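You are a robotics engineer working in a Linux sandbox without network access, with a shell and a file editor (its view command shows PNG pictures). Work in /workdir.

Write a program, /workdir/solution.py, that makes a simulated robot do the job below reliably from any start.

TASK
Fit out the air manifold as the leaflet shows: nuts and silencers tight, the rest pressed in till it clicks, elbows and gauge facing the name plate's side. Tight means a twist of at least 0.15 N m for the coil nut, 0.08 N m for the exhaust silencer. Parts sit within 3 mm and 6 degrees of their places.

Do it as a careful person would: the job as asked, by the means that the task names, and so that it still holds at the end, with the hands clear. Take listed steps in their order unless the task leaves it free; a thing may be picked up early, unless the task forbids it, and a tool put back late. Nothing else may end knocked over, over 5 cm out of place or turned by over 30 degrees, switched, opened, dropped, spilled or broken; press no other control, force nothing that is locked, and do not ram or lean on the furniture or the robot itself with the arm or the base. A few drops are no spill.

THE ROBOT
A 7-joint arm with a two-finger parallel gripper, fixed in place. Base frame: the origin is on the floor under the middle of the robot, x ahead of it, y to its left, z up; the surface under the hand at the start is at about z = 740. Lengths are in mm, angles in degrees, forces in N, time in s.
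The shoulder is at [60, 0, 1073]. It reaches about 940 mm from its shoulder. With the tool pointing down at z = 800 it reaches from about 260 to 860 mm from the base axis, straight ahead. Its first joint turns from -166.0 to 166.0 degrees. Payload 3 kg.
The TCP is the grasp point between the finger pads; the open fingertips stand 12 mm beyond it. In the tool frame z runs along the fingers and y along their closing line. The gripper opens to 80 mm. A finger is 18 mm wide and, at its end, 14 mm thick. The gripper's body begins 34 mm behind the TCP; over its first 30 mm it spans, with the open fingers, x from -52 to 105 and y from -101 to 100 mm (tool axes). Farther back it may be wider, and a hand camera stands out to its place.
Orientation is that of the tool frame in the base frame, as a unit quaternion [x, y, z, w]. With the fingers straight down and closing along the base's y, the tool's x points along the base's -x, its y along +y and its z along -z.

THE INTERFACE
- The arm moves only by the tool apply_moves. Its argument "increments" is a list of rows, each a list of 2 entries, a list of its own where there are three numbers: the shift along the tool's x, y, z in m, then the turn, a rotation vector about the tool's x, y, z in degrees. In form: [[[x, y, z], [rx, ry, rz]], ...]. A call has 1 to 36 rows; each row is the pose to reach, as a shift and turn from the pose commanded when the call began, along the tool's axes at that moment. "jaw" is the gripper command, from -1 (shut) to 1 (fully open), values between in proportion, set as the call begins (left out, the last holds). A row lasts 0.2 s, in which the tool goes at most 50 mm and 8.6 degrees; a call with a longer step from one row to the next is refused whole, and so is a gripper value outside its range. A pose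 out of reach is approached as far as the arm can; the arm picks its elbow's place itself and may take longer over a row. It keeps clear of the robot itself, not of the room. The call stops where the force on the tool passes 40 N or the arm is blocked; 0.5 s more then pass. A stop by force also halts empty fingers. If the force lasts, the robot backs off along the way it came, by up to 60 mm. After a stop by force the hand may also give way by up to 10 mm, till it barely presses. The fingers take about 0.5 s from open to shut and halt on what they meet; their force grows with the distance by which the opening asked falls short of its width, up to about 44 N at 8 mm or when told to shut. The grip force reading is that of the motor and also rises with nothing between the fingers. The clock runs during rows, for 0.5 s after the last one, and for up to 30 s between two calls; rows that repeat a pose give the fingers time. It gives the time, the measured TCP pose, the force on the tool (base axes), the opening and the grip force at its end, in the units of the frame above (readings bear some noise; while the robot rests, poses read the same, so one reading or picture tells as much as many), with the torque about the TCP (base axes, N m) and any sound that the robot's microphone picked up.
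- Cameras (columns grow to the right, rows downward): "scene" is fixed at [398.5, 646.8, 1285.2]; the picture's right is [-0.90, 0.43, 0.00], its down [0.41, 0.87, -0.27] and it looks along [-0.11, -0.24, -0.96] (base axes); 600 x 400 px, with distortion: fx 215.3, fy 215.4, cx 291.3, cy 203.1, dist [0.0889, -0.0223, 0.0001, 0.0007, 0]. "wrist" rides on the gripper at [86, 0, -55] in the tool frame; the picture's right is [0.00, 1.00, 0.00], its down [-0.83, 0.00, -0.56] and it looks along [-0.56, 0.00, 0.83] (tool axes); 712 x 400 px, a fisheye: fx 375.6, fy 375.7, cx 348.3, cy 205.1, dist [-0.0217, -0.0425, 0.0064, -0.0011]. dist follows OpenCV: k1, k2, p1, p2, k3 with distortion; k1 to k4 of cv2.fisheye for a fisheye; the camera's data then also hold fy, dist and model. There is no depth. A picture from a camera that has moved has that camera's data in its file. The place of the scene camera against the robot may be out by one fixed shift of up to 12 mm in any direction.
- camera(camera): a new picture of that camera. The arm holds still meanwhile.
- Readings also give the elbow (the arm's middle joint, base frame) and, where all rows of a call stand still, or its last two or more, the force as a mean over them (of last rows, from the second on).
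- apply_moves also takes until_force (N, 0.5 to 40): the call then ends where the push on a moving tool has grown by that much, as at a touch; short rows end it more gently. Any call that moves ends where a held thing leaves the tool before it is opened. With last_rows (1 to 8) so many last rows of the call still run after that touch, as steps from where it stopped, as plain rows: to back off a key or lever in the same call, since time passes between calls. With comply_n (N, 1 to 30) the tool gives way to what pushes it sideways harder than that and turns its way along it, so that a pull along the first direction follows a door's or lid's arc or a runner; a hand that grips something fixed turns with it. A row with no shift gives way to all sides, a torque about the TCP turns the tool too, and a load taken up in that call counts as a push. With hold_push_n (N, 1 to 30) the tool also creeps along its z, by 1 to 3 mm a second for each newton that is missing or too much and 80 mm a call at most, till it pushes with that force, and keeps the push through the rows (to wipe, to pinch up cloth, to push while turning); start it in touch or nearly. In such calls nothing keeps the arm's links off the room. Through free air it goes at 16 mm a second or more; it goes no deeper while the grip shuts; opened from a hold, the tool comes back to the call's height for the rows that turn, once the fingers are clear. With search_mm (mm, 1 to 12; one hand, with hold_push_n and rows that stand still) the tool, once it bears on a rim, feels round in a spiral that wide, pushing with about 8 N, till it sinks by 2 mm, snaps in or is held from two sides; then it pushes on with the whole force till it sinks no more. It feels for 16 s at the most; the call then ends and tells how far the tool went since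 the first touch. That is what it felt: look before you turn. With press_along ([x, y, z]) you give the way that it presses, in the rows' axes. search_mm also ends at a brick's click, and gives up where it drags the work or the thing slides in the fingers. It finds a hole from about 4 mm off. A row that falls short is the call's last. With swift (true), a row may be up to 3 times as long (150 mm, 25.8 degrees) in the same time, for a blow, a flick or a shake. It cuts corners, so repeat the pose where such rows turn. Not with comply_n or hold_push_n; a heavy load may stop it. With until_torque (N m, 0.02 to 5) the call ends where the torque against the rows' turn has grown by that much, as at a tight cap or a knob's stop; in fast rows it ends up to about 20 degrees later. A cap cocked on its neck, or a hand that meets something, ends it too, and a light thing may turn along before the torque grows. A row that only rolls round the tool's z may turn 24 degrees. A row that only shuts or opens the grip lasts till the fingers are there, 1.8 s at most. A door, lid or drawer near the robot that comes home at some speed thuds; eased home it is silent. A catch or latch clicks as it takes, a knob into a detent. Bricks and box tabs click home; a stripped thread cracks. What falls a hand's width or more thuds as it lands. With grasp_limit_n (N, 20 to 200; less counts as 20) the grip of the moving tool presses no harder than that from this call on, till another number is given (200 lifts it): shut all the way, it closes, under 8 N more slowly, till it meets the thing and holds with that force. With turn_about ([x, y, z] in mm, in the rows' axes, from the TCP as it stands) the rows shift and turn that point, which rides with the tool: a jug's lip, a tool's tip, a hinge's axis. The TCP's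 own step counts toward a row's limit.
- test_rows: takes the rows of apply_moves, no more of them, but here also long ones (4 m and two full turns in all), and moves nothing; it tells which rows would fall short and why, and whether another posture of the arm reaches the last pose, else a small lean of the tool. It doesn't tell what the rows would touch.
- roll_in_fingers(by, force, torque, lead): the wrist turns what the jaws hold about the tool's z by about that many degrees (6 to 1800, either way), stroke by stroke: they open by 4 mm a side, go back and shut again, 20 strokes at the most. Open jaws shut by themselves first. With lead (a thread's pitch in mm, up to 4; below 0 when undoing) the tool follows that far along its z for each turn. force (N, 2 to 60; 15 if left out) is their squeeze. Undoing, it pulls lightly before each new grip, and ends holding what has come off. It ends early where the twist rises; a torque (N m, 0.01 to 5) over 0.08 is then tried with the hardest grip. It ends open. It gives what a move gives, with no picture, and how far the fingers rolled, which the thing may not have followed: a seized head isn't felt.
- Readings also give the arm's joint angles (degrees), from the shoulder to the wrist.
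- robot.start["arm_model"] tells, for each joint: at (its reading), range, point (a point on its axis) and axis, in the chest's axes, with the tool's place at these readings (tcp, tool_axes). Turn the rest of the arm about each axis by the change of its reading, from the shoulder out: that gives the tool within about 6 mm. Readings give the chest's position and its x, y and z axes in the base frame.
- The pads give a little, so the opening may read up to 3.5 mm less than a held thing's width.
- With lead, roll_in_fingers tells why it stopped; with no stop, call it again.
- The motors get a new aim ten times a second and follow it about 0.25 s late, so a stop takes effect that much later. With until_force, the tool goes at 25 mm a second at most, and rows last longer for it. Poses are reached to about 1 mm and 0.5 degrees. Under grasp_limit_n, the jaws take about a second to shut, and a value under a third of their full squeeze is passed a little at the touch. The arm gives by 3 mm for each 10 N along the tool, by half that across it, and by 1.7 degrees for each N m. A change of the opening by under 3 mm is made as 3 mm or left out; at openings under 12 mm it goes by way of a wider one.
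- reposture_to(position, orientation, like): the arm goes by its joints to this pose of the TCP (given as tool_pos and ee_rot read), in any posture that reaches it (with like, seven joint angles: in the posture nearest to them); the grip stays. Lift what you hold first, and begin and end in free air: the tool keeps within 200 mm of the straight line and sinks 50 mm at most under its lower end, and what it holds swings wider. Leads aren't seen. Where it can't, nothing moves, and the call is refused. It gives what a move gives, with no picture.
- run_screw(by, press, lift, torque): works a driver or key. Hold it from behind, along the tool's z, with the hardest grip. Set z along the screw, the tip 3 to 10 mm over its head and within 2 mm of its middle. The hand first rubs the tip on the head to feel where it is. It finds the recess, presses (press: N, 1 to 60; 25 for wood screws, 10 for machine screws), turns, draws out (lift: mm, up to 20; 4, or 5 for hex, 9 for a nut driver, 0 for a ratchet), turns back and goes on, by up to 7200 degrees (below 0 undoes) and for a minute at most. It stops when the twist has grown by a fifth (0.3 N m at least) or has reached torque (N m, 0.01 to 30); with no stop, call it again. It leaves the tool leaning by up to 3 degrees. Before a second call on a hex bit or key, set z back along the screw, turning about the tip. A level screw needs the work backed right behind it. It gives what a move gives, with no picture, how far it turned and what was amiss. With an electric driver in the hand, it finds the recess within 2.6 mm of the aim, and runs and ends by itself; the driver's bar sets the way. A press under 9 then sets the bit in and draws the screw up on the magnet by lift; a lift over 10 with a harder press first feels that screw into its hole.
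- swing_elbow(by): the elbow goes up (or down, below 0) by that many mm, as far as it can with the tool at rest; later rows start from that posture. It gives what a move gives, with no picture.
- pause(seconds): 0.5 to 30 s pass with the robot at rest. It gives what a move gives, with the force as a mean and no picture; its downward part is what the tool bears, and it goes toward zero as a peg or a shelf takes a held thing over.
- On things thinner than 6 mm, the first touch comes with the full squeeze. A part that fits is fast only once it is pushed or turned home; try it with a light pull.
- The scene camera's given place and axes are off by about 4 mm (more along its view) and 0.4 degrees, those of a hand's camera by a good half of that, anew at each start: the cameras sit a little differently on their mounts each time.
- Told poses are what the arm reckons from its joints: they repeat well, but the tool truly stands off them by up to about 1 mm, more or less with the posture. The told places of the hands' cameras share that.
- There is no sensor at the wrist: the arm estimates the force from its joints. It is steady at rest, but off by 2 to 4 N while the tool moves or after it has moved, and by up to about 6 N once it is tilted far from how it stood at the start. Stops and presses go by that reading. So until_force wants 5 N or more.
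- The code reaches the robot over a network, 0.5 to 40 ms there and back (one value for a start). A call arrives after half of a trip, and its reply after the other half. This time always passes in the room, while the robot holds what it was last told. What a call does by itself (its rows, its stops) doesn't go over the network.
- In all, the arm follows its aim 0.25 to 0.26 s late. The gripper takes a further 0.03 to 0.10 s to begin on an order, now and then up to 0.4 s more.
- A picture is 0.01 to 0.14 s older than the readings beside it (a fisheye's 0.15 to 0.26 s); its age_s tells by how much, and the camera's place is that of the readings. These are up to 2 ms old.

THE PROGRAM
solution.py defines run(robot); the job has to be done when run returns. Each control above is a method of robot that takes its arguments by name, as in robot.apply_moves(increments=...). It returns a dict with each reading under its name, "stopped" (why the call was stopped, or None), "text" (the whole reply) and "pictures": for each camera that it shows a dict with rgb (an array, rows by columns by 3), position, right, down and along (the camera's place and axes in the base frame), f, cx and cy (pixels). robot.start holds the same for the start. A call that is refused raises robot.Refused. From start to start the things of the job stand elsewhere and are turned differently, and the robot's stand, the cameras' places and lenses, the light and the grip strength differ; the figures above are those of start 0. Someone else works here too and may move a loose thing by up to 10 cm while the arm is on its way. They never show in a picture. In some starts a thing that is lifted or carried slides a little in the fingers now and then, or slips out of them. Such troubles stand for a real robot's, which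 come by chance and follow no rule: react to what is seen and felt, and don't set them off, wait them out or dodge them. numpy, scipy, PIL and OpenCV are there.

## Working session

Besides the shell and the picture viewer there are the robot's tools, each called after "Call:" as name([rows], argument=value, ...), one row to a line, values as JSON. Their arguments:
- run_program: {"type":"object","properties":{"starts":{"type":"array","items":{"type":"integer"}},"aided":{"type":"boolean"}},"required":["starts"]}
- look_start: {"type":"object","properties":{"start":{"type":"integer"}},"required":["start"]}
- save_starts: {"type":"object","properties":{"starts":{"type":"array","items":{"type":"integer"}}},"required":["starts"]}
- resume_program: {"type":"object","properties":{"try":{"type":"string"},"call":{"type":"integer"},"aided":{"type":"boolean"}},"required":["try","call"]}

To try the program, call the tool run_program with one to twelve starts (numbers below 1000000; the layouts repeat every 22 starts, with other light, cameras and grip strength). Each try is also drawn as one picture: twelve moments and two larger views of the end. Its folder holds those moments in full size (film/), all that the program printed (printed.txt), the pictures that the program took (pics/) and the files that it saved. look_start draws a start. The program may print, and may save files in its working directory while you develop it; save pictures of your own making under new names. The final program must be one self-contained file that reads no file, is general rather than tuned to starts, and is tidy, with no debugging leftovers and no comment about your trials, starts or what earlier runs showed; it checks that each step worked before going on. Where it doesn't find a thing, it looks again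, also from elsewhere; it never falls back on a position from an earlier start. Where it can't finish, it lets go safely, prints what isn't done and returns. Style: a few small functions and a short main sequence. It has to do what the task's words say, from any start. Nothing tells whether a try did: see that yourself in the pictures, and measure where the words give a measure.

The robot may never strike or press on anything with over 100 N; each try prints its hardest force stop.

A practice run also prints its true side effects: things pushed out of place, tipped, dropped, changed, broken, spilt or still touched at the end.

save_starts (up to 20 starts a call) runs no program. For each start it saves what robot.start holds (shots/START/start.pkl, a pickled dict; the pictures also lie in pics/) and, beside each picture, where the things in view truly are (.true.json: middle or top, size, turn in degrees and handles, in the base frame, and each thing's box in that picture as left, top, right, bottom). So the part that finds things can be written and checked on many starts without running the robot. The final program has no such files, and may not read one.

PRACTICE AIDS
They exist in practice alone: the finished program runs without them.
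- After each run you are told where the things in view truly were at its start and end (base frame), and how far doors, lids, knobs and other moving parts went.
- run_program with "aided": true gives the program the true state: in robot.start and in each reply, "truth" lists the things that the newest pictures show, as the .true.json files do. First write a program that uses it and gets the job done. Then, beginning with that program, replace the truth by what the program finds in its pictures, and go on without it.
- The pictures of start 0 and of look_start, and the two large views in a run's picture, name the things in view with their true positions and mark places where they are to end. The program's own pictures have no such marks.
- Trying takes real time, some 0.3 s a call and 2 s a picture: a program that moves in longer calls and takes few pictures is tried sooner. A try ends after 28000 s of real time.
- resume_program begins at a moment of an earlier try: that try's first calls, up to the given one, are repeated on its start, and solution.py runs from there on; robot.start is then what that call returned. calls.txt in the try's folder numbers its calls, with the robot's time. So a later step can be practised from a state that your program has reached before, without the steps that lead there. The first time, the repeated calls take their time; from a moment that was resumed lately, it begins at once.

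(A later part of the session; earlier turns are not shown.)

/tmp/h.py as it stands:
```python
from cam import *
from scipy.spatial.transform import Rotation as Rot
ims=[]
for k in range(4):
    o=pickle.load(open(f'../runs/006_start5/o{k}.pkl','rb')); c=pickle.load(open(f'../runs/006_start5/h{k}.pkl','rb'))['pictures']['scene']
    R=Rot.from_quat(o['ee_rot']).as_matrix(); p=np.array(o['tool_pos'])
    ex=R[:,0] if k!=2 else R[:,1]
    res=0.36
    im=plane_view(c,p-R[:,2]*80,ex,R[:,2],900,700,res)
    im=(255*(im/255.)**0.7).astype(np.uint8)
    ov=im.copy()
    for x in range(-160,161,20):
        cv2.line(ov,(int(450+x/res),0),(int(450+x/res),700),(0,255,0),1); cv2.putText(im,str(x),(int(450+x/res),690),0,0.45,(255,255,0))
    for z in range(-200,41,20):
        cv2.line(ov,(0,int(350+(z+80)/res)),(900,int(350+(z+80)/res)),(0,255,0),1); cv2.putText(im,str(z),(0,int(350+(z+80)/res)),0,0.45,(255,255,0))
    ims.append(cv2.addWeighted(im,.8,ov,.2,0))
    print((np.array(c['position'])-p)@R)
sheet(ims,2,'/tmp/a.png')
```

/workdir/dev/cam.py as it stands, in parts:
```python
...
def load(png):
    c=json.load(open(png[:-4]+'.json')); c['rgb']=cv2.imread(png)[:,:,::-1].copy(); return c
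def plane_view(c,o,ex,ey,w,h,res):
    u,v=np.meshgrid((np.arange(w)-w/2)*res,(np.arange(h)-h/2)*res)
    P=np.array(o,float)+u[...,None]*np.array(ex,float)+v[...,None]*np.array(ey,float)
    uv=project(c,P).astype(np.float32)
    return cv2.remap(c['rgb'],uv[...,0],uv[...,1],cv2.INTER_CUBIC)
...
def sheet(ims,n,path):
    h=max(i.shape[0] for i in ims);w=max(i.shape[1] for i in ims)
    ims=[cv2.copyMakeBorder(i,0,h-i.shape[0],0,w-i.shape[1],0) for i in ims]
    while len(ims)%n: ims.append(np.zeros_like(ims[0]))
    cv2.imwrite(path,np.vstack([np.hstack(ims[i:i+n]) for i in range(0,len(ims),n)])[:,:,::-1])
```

View /tmp/a.png

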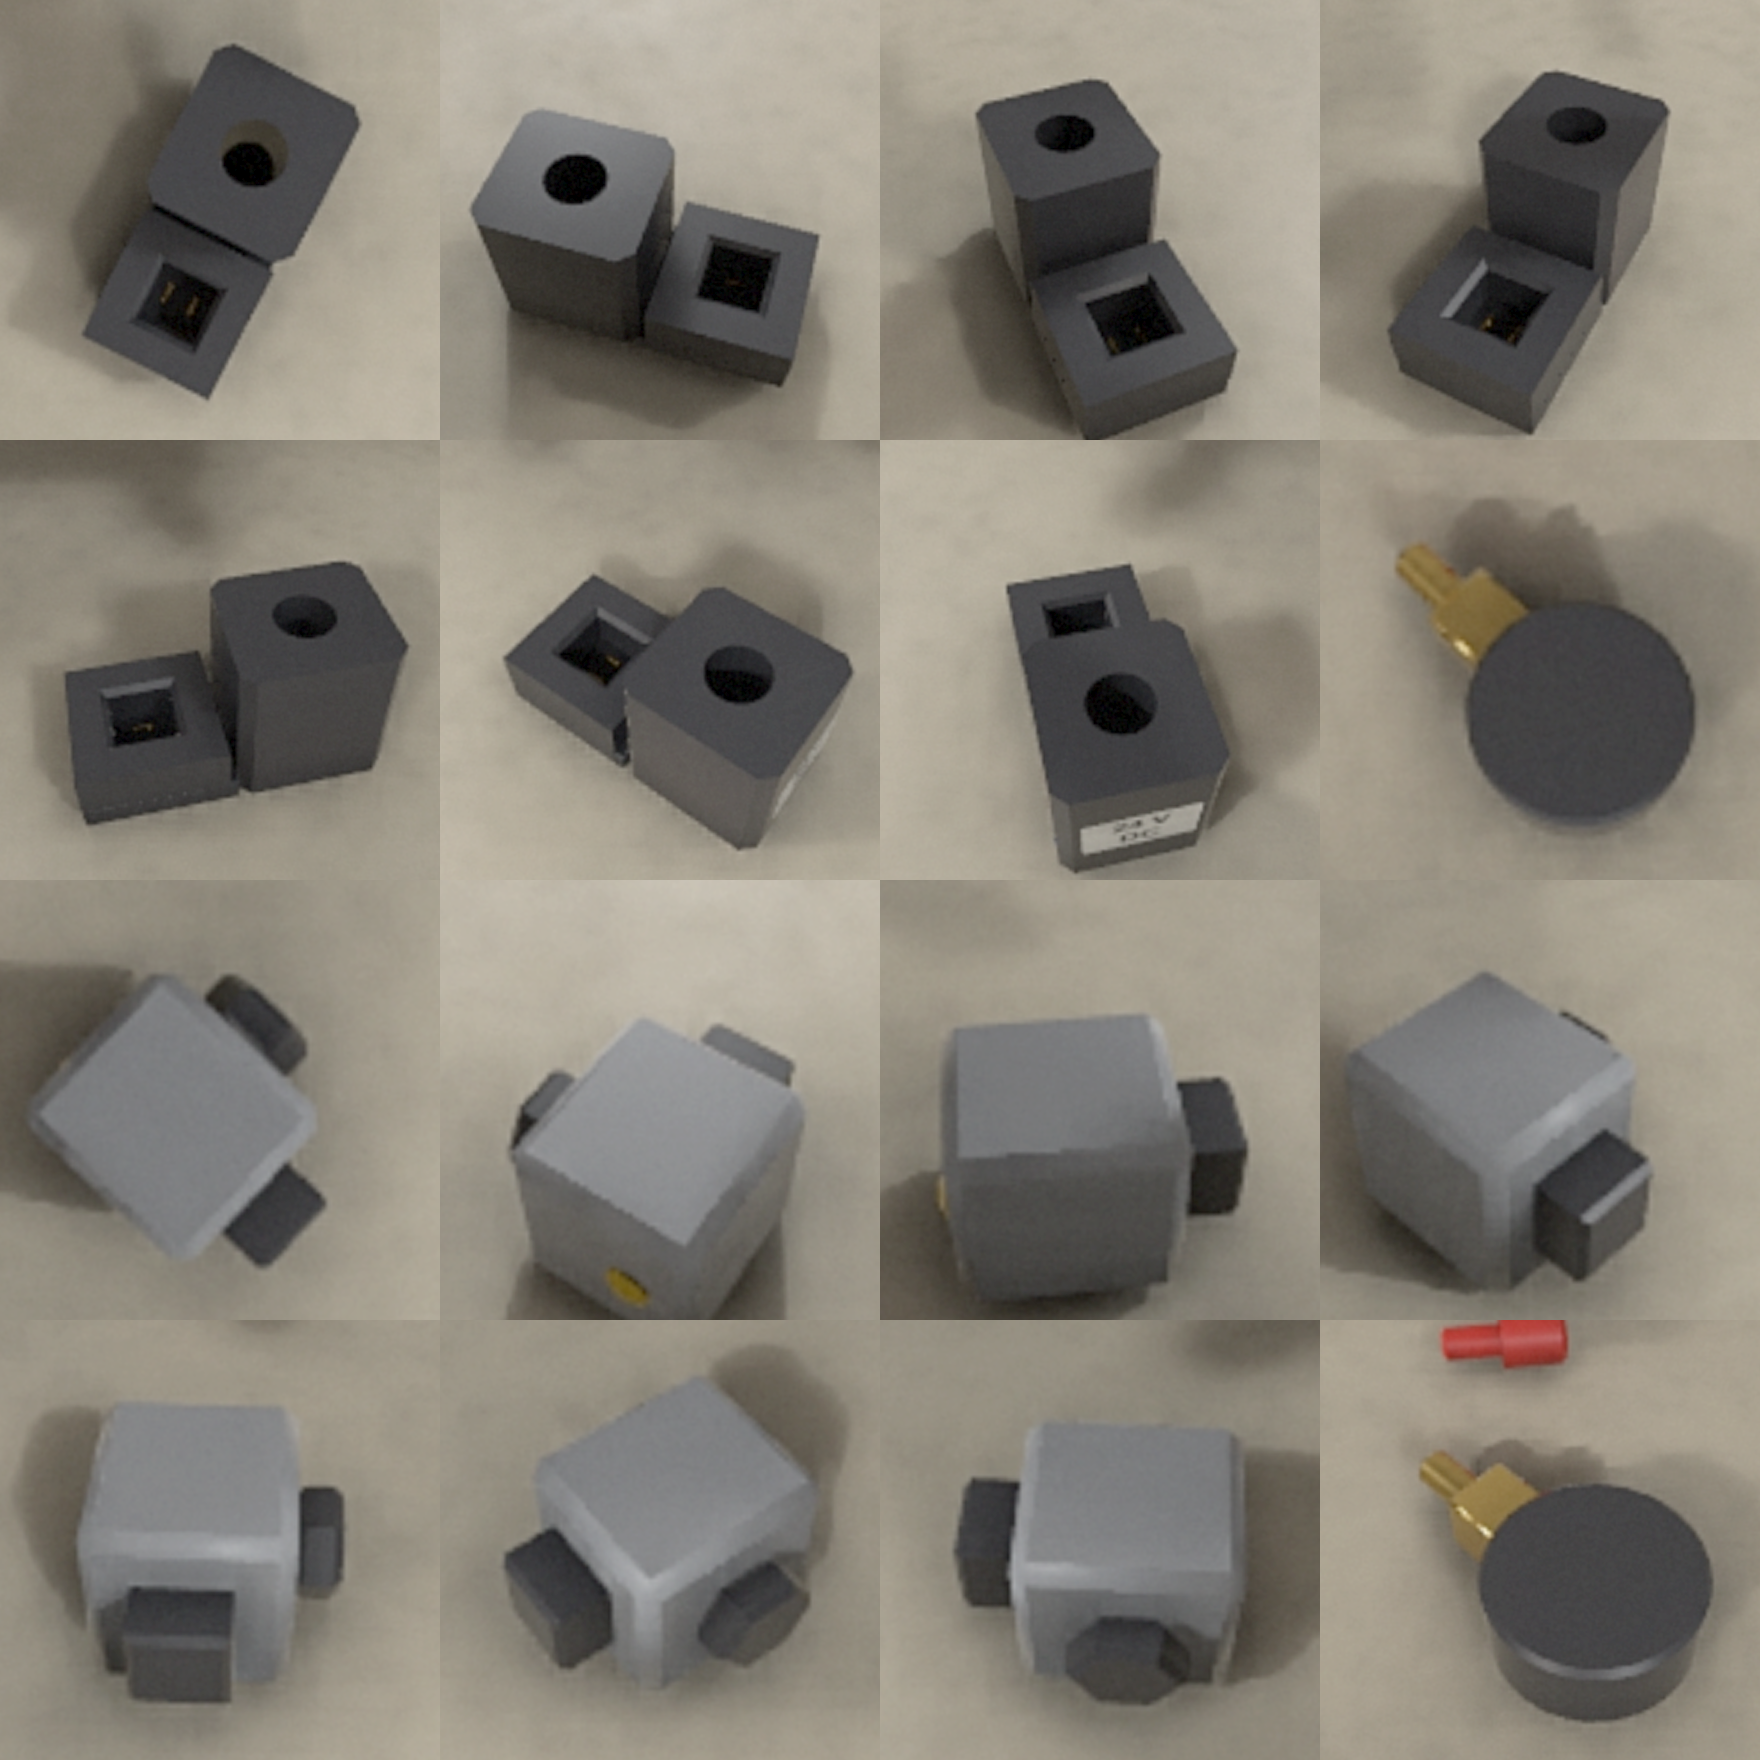

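```bash
cd /workdir/dev; cp /tmp/h.py h.py; python3 h.py
```

```text
[270.51663544   0.40678102 -59.93883951]
[269.80224859   0.33484361 -60.31894009]
[  -1.35737148 -270.01477696  -59.42623803]
[-270.1524626    -0.28162312  -59.37531169]
```

View /tmp/a.png

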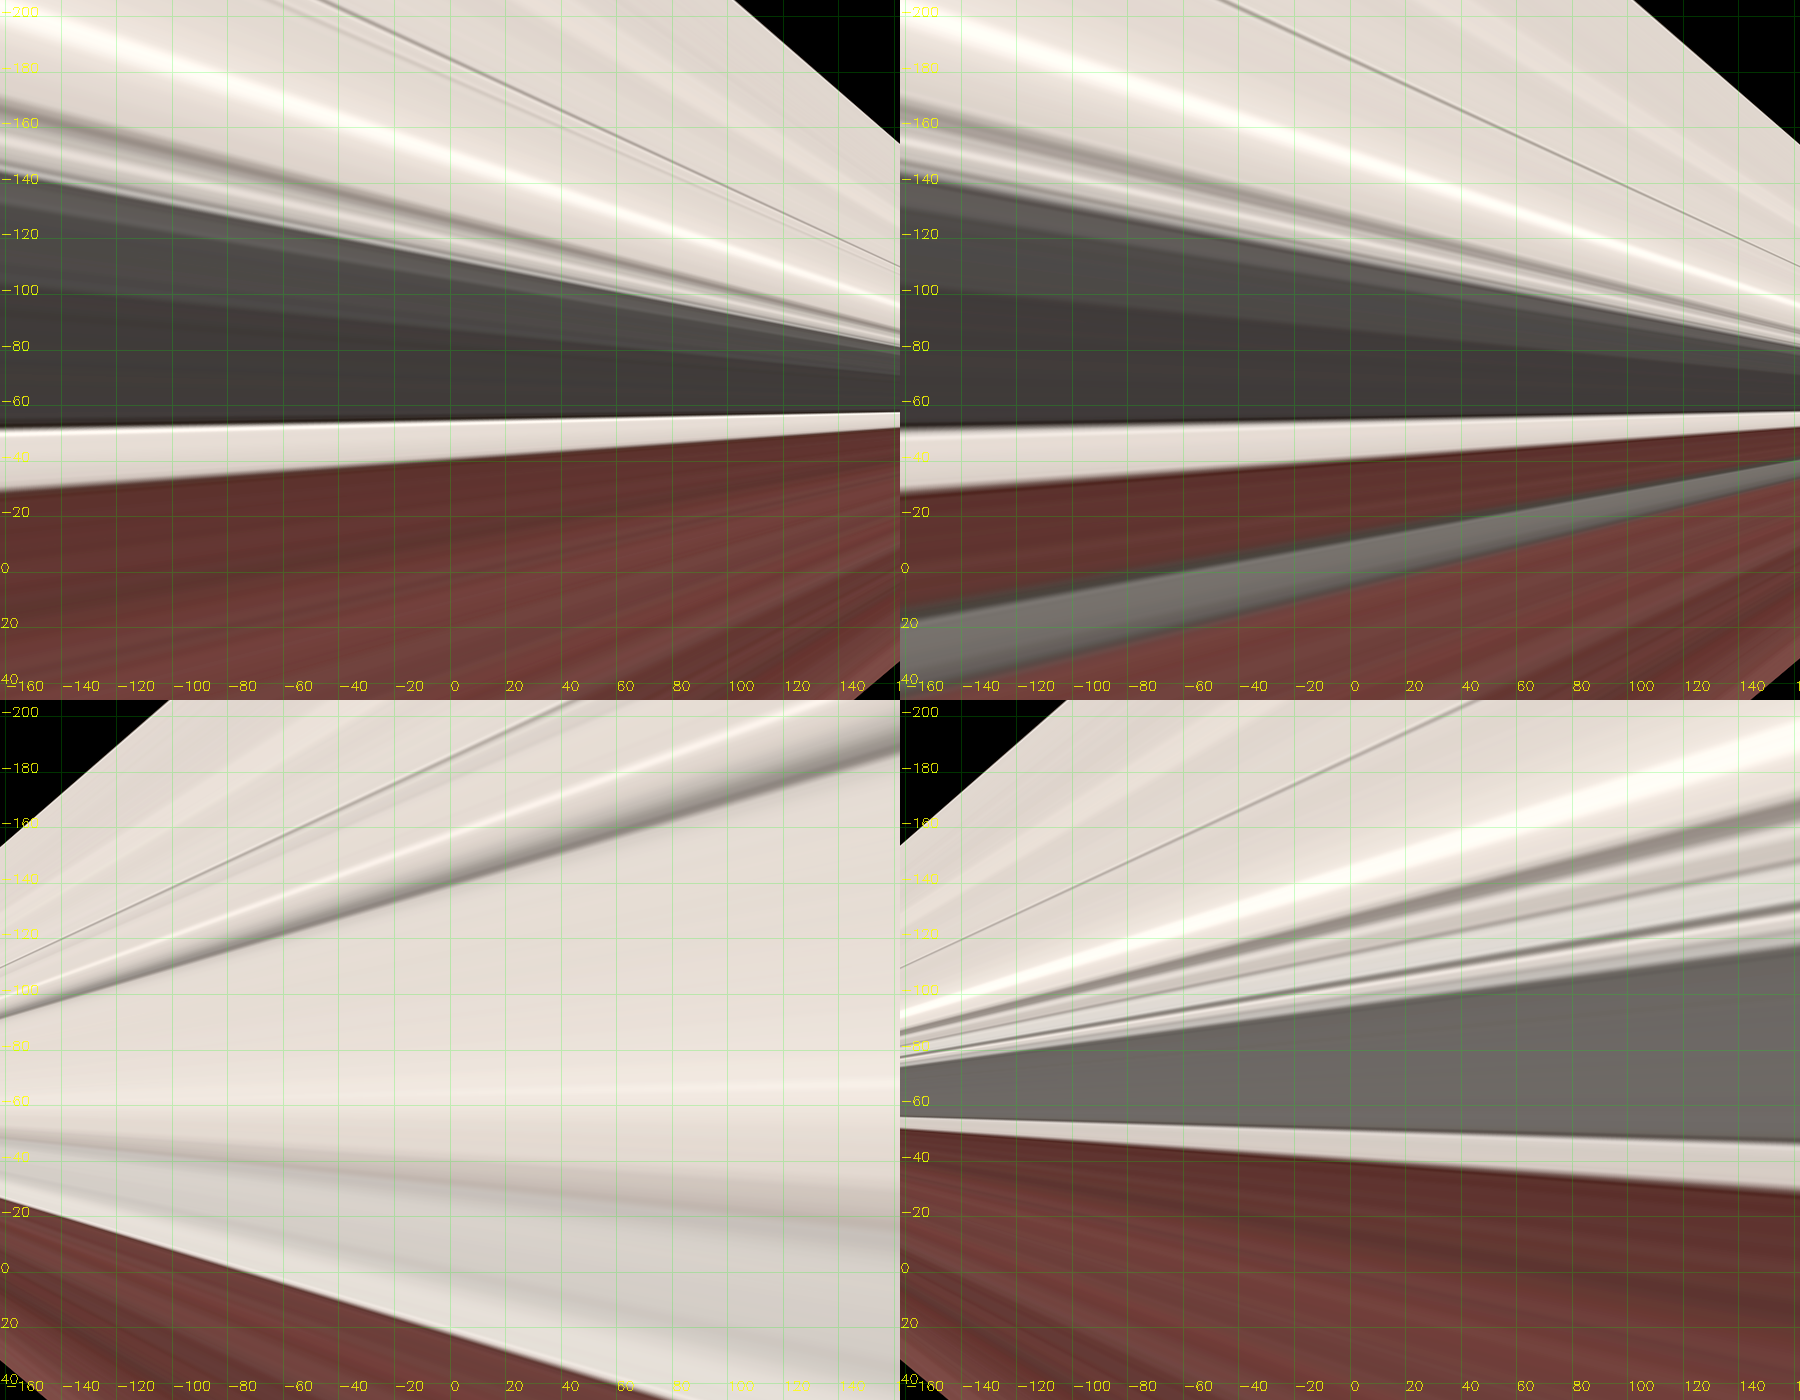

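```bash
cd /workdir/dev; sed -i 's/if k!=2 else/if k==2 else/' h.py; python3 h.py;  python3 -c "
from cam import *
L=[pickle.load(open(f'../runs/006_start5/{k}.pkl','rb'))['pictures']['wrist']['rgb'] for k in ('shut','part')]
sheet([cv2.resize((255*(i[150:,200:500]/255.)**.6).astype(np.uint8),None,fx=3,fy=3,interpolation=cv2.INTER_CUBIC) for i in L],2,'/tmp/b.png')"
```

```text
[270.51663544   0.40678102 -59.93883951]
[269.80224859   0.33484361 -60.31894009]
[  -1.35737148 -270.01477696  -59.42623803]
[-270.1524626    -0.28162312  -59.37531169]
```

View /tmp/a.png

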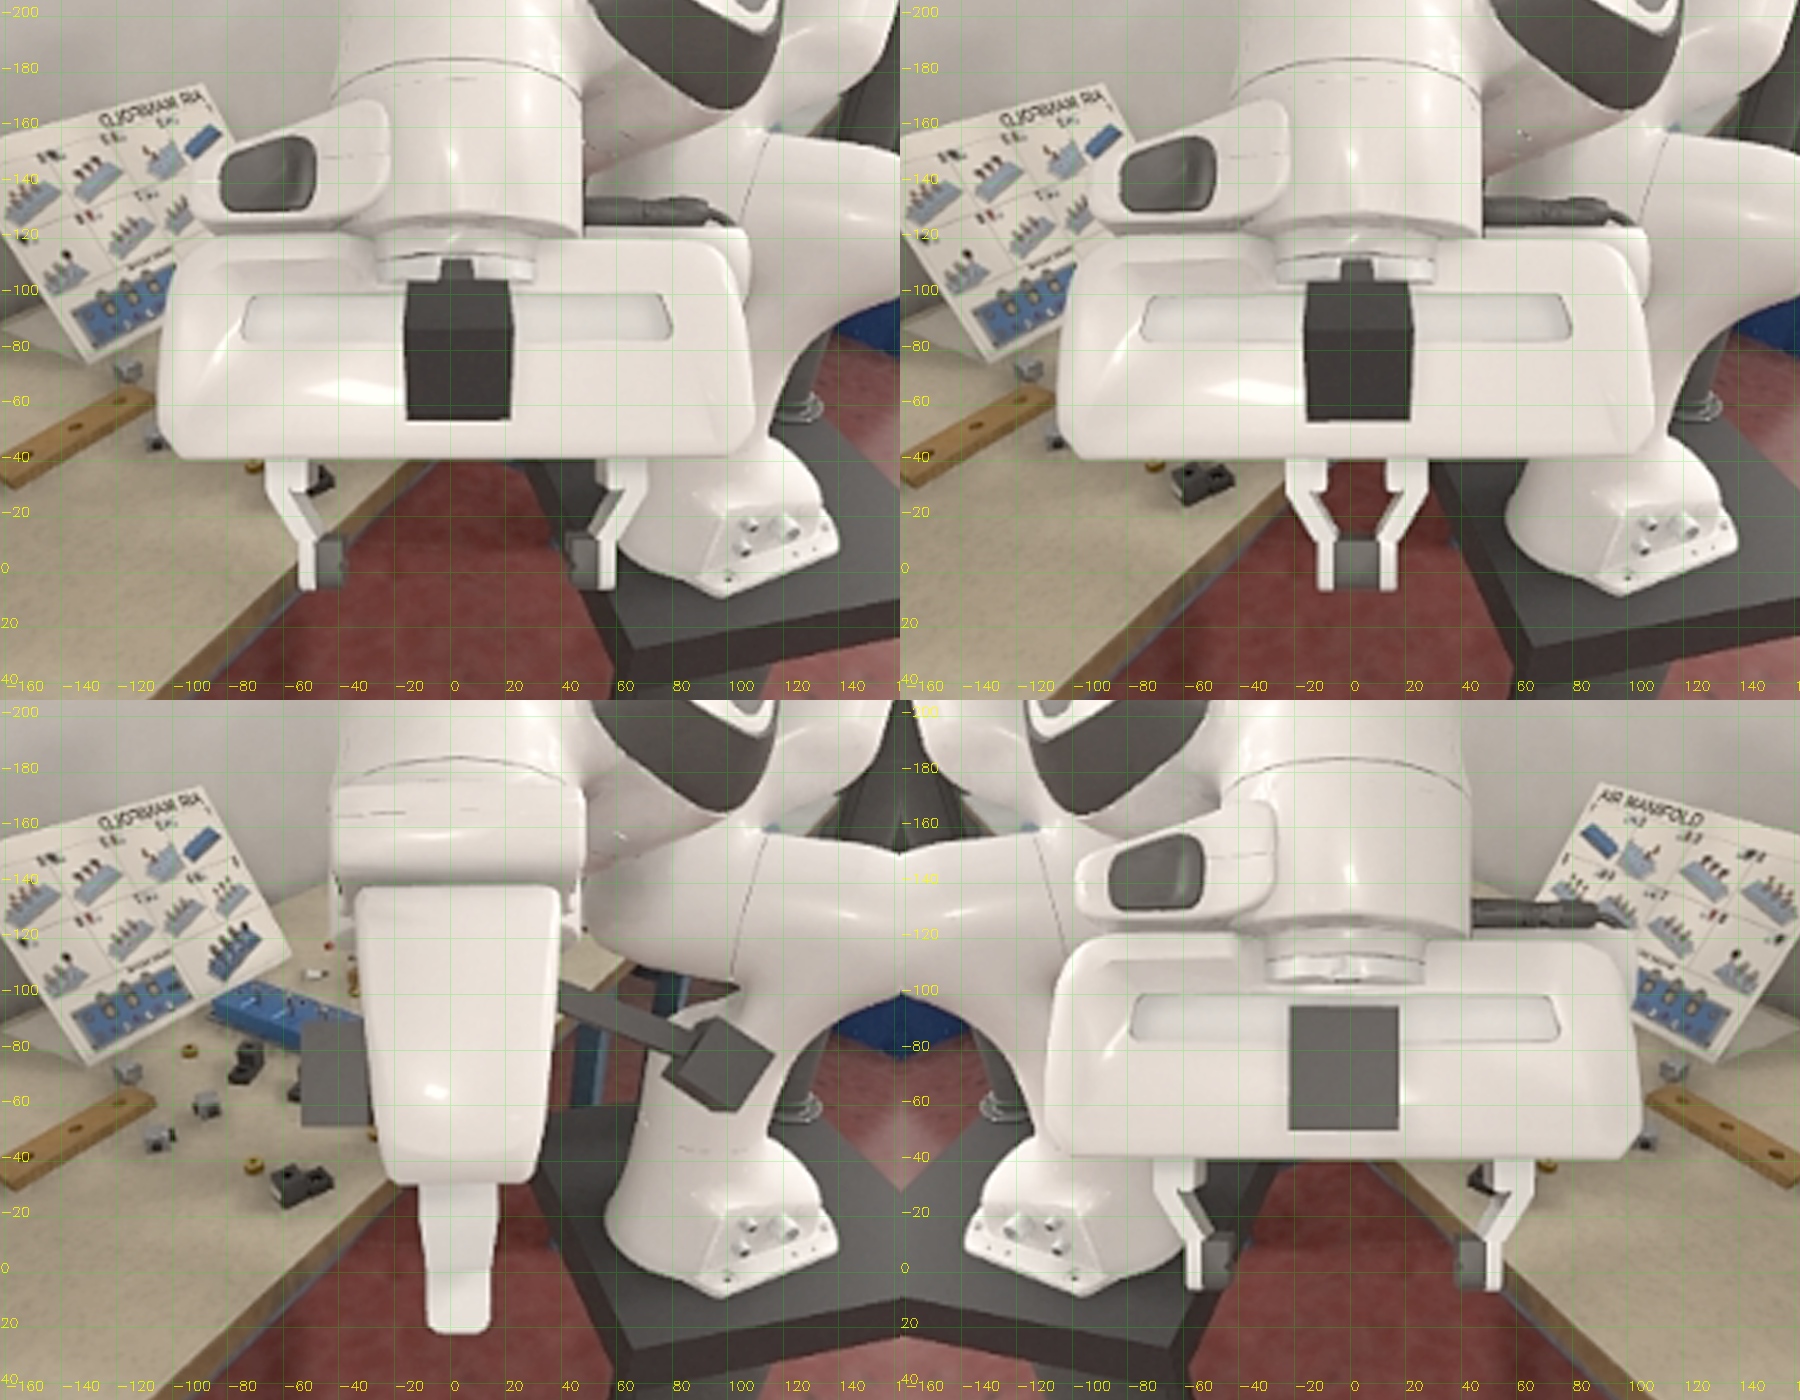

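View /tmp/b.png

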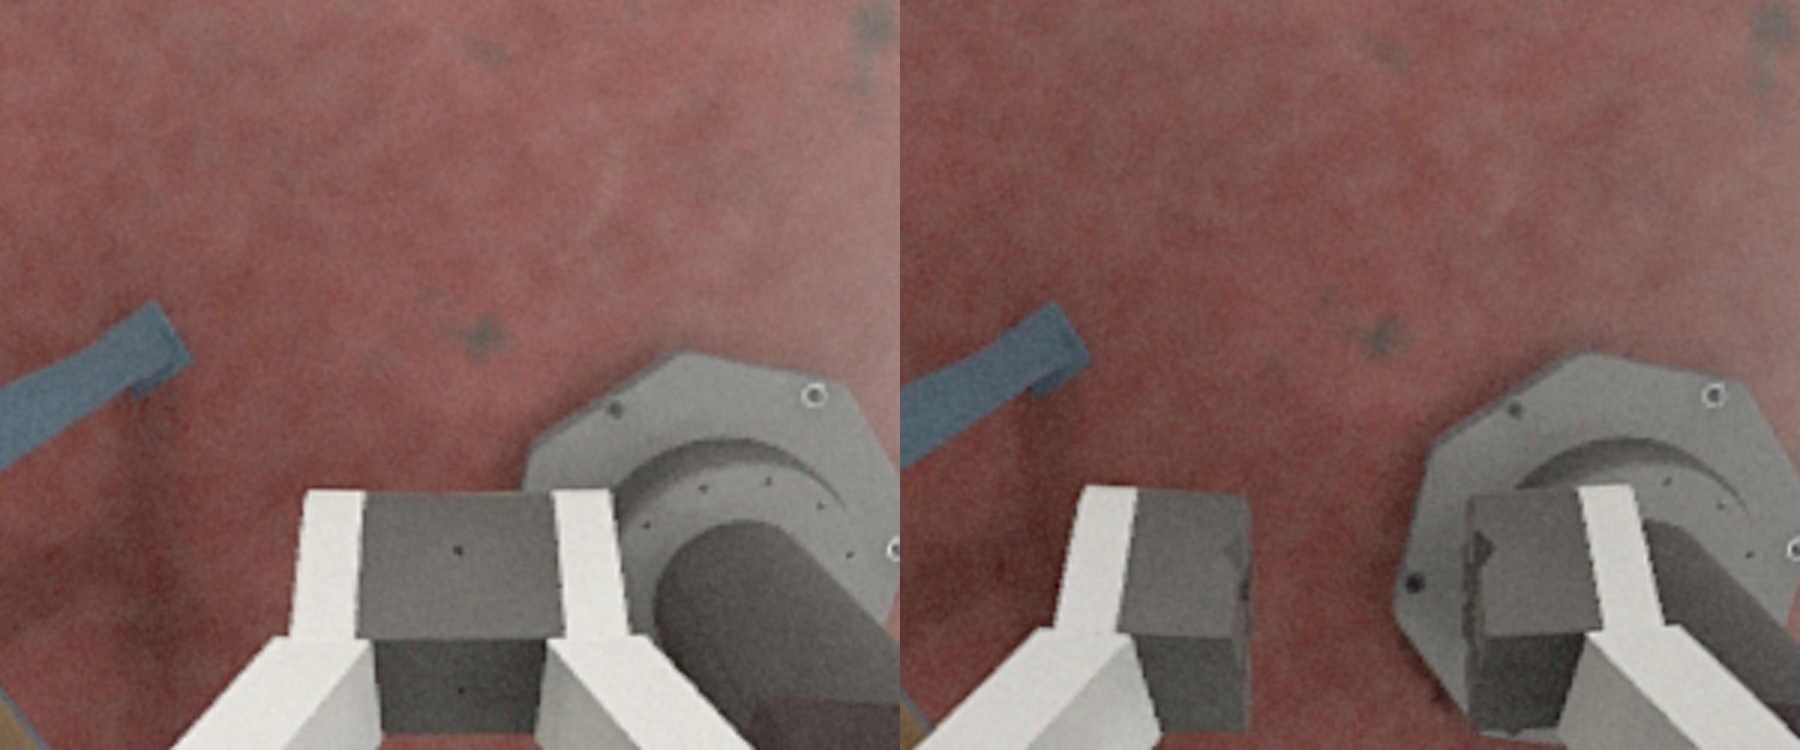

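```bash
cd /workdir/dev; cat > m1.py <<'E'
from cam import *
from scipy.optimize import least_squares
from scipy.spatial.transform import Rotation as Rot
L=[pickle.load(open(f'../runs/004_start2/l{k}.pkl','rb'))['pictures']['wrist'] for k in range(10,16)]
ims=[]
for z in (770,774):
  for c in (L[1],L[4]):
    res=0.2
    im=plane_view(c,[565,120,z],[0,-1,0],[-1,0,0],1600,560,res)
    ov=im.copy()
    for x in range(-150,151,10):
        cv2.line(ov,(int(800+x/res),0),(int(800+x/res),700),(0,255,0),1); cv2.putText(im,str(x),(int(800+x/res),550),0,0.45,(255,255,0))
    for y in range(-50,51,10):
        cv2.line(ov,(0,int(280-y/res)),(1600,int(280-y/res)),(0,255,0),1); cv2.putText(im,str(y),(0,int(280-y/res)),0,0.45,(255,255,0))
    ims.append(cv2.addWeighted(im,.8,ov,.2,0))
sheet(ims[:2],1,'/tmp/a.png')
E
python3 m1.py
```

```text
(no output)
```

View /tmp/a.png

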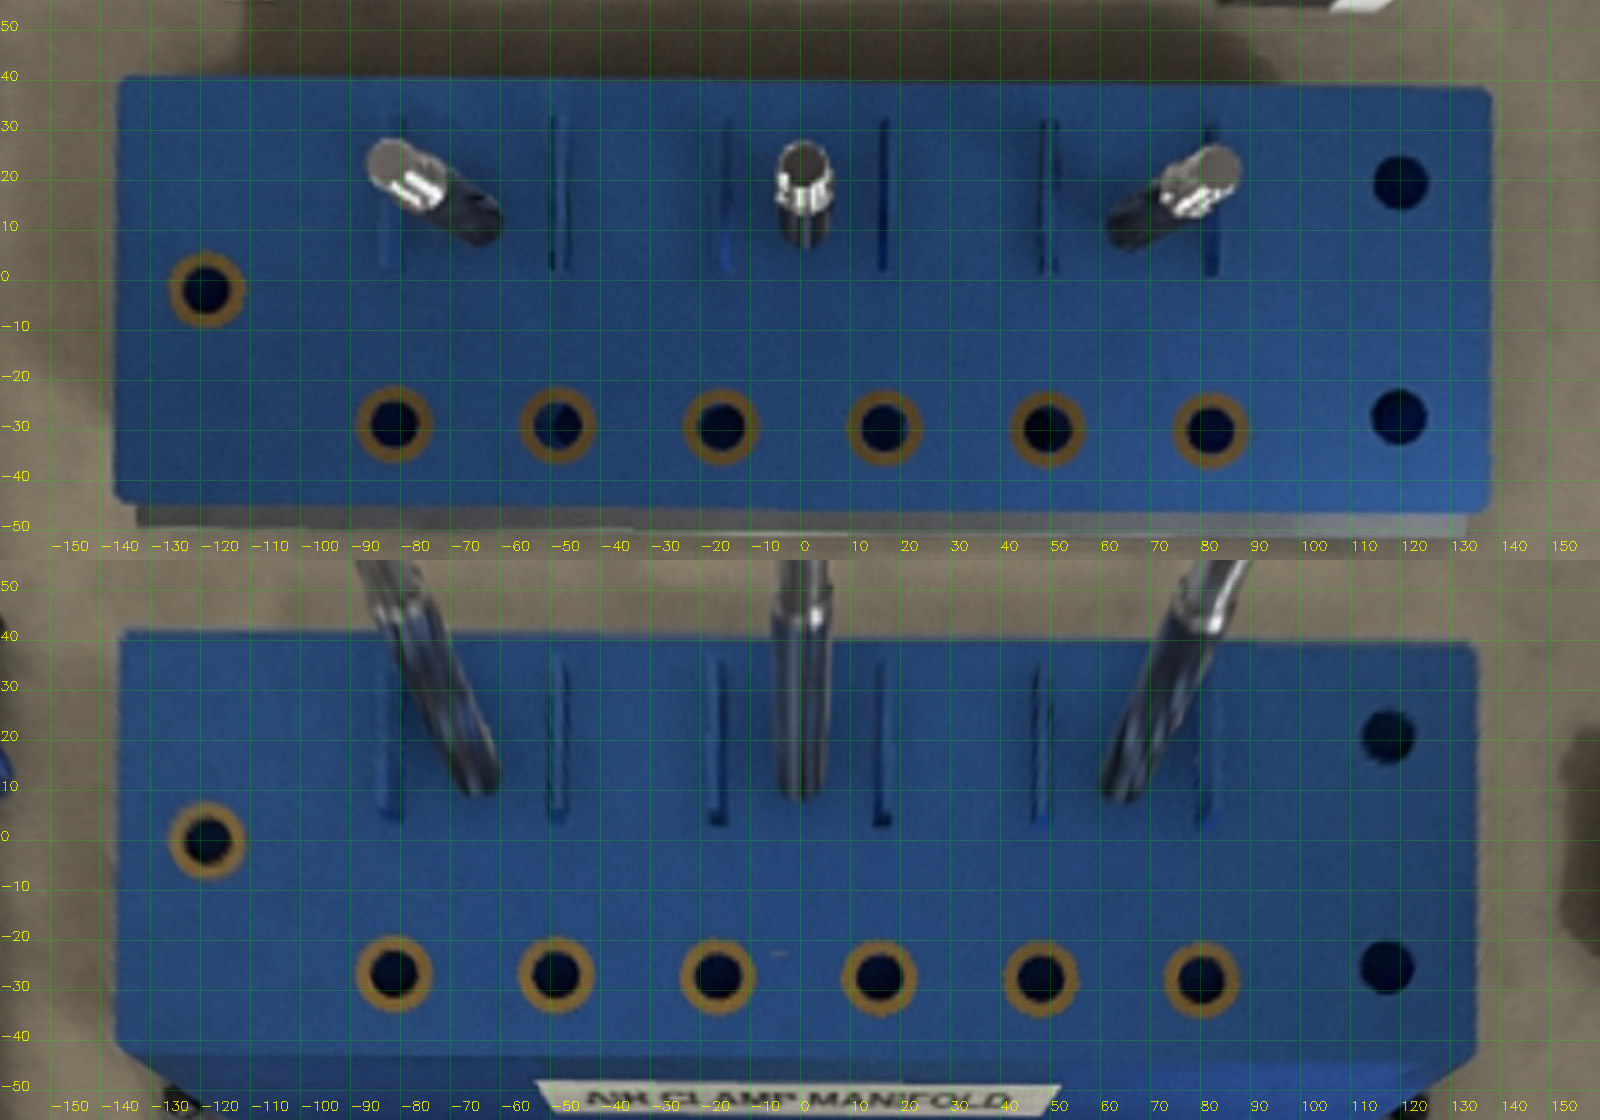

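```bash
cd /workdir/dev; cat > m2.py <<'E'
from cam import *
def grid(im,res,step=5):
    h,w=im.shape[:2]; im=(255*(im/255.)**0.6).astype(np.uint8); ov=im.copy()
    for x in range(-150,151,step):
        cv2.line(ov,(int(w/2+x/res),0),(int(w/2+x/res),h),(0,255,0),1); cv2.putText(im,str(x),(int(w/2+x/res),h-4),0,0.4,(255,255,0))
        cv2.line(ov,(0,int(h/2-x/res)),(w,int(h/2-x/res)),(0,255,0),1); cv2.putText(im,str(x),(0,int(h/2-x/res)),0,0.4,(255,255,0))
    return cv2.addWeighted(im,.8,ov,.2,0)
if __name__=='__main__':
  T=[('coil',(419,-296,772),28,.13),('coil',(419,-296,754),28,.13),('plug',(348,-138,753),-117,.08),('sil',(391,386,748.5),2,.08),('cap',(406,303,747),68,.08),('elbow',(331,451,747),-144,.08),('gauge',(666,402,750),-13,.13),('nut',(477,201,752),0,.08),('plug',(348,-138,765),-117,.08)]
  ims=[]
  for n,t,yaw,res in T:
    c=pickle.load(open(f'../runs/005_start2/{n}0.pkl','rb'))['pictures']['wrist']; a=np.radians(yaw)
    ims.append(grid(plane_view(c,t,[np.cos(a),np.sin(a),0],[np.sin(a),-np.cos(a),0],600,600,res),res))
  sheet(ims,3,'/tmp/a.png')
E
python3 m2.py
```

```text
(no output)
```

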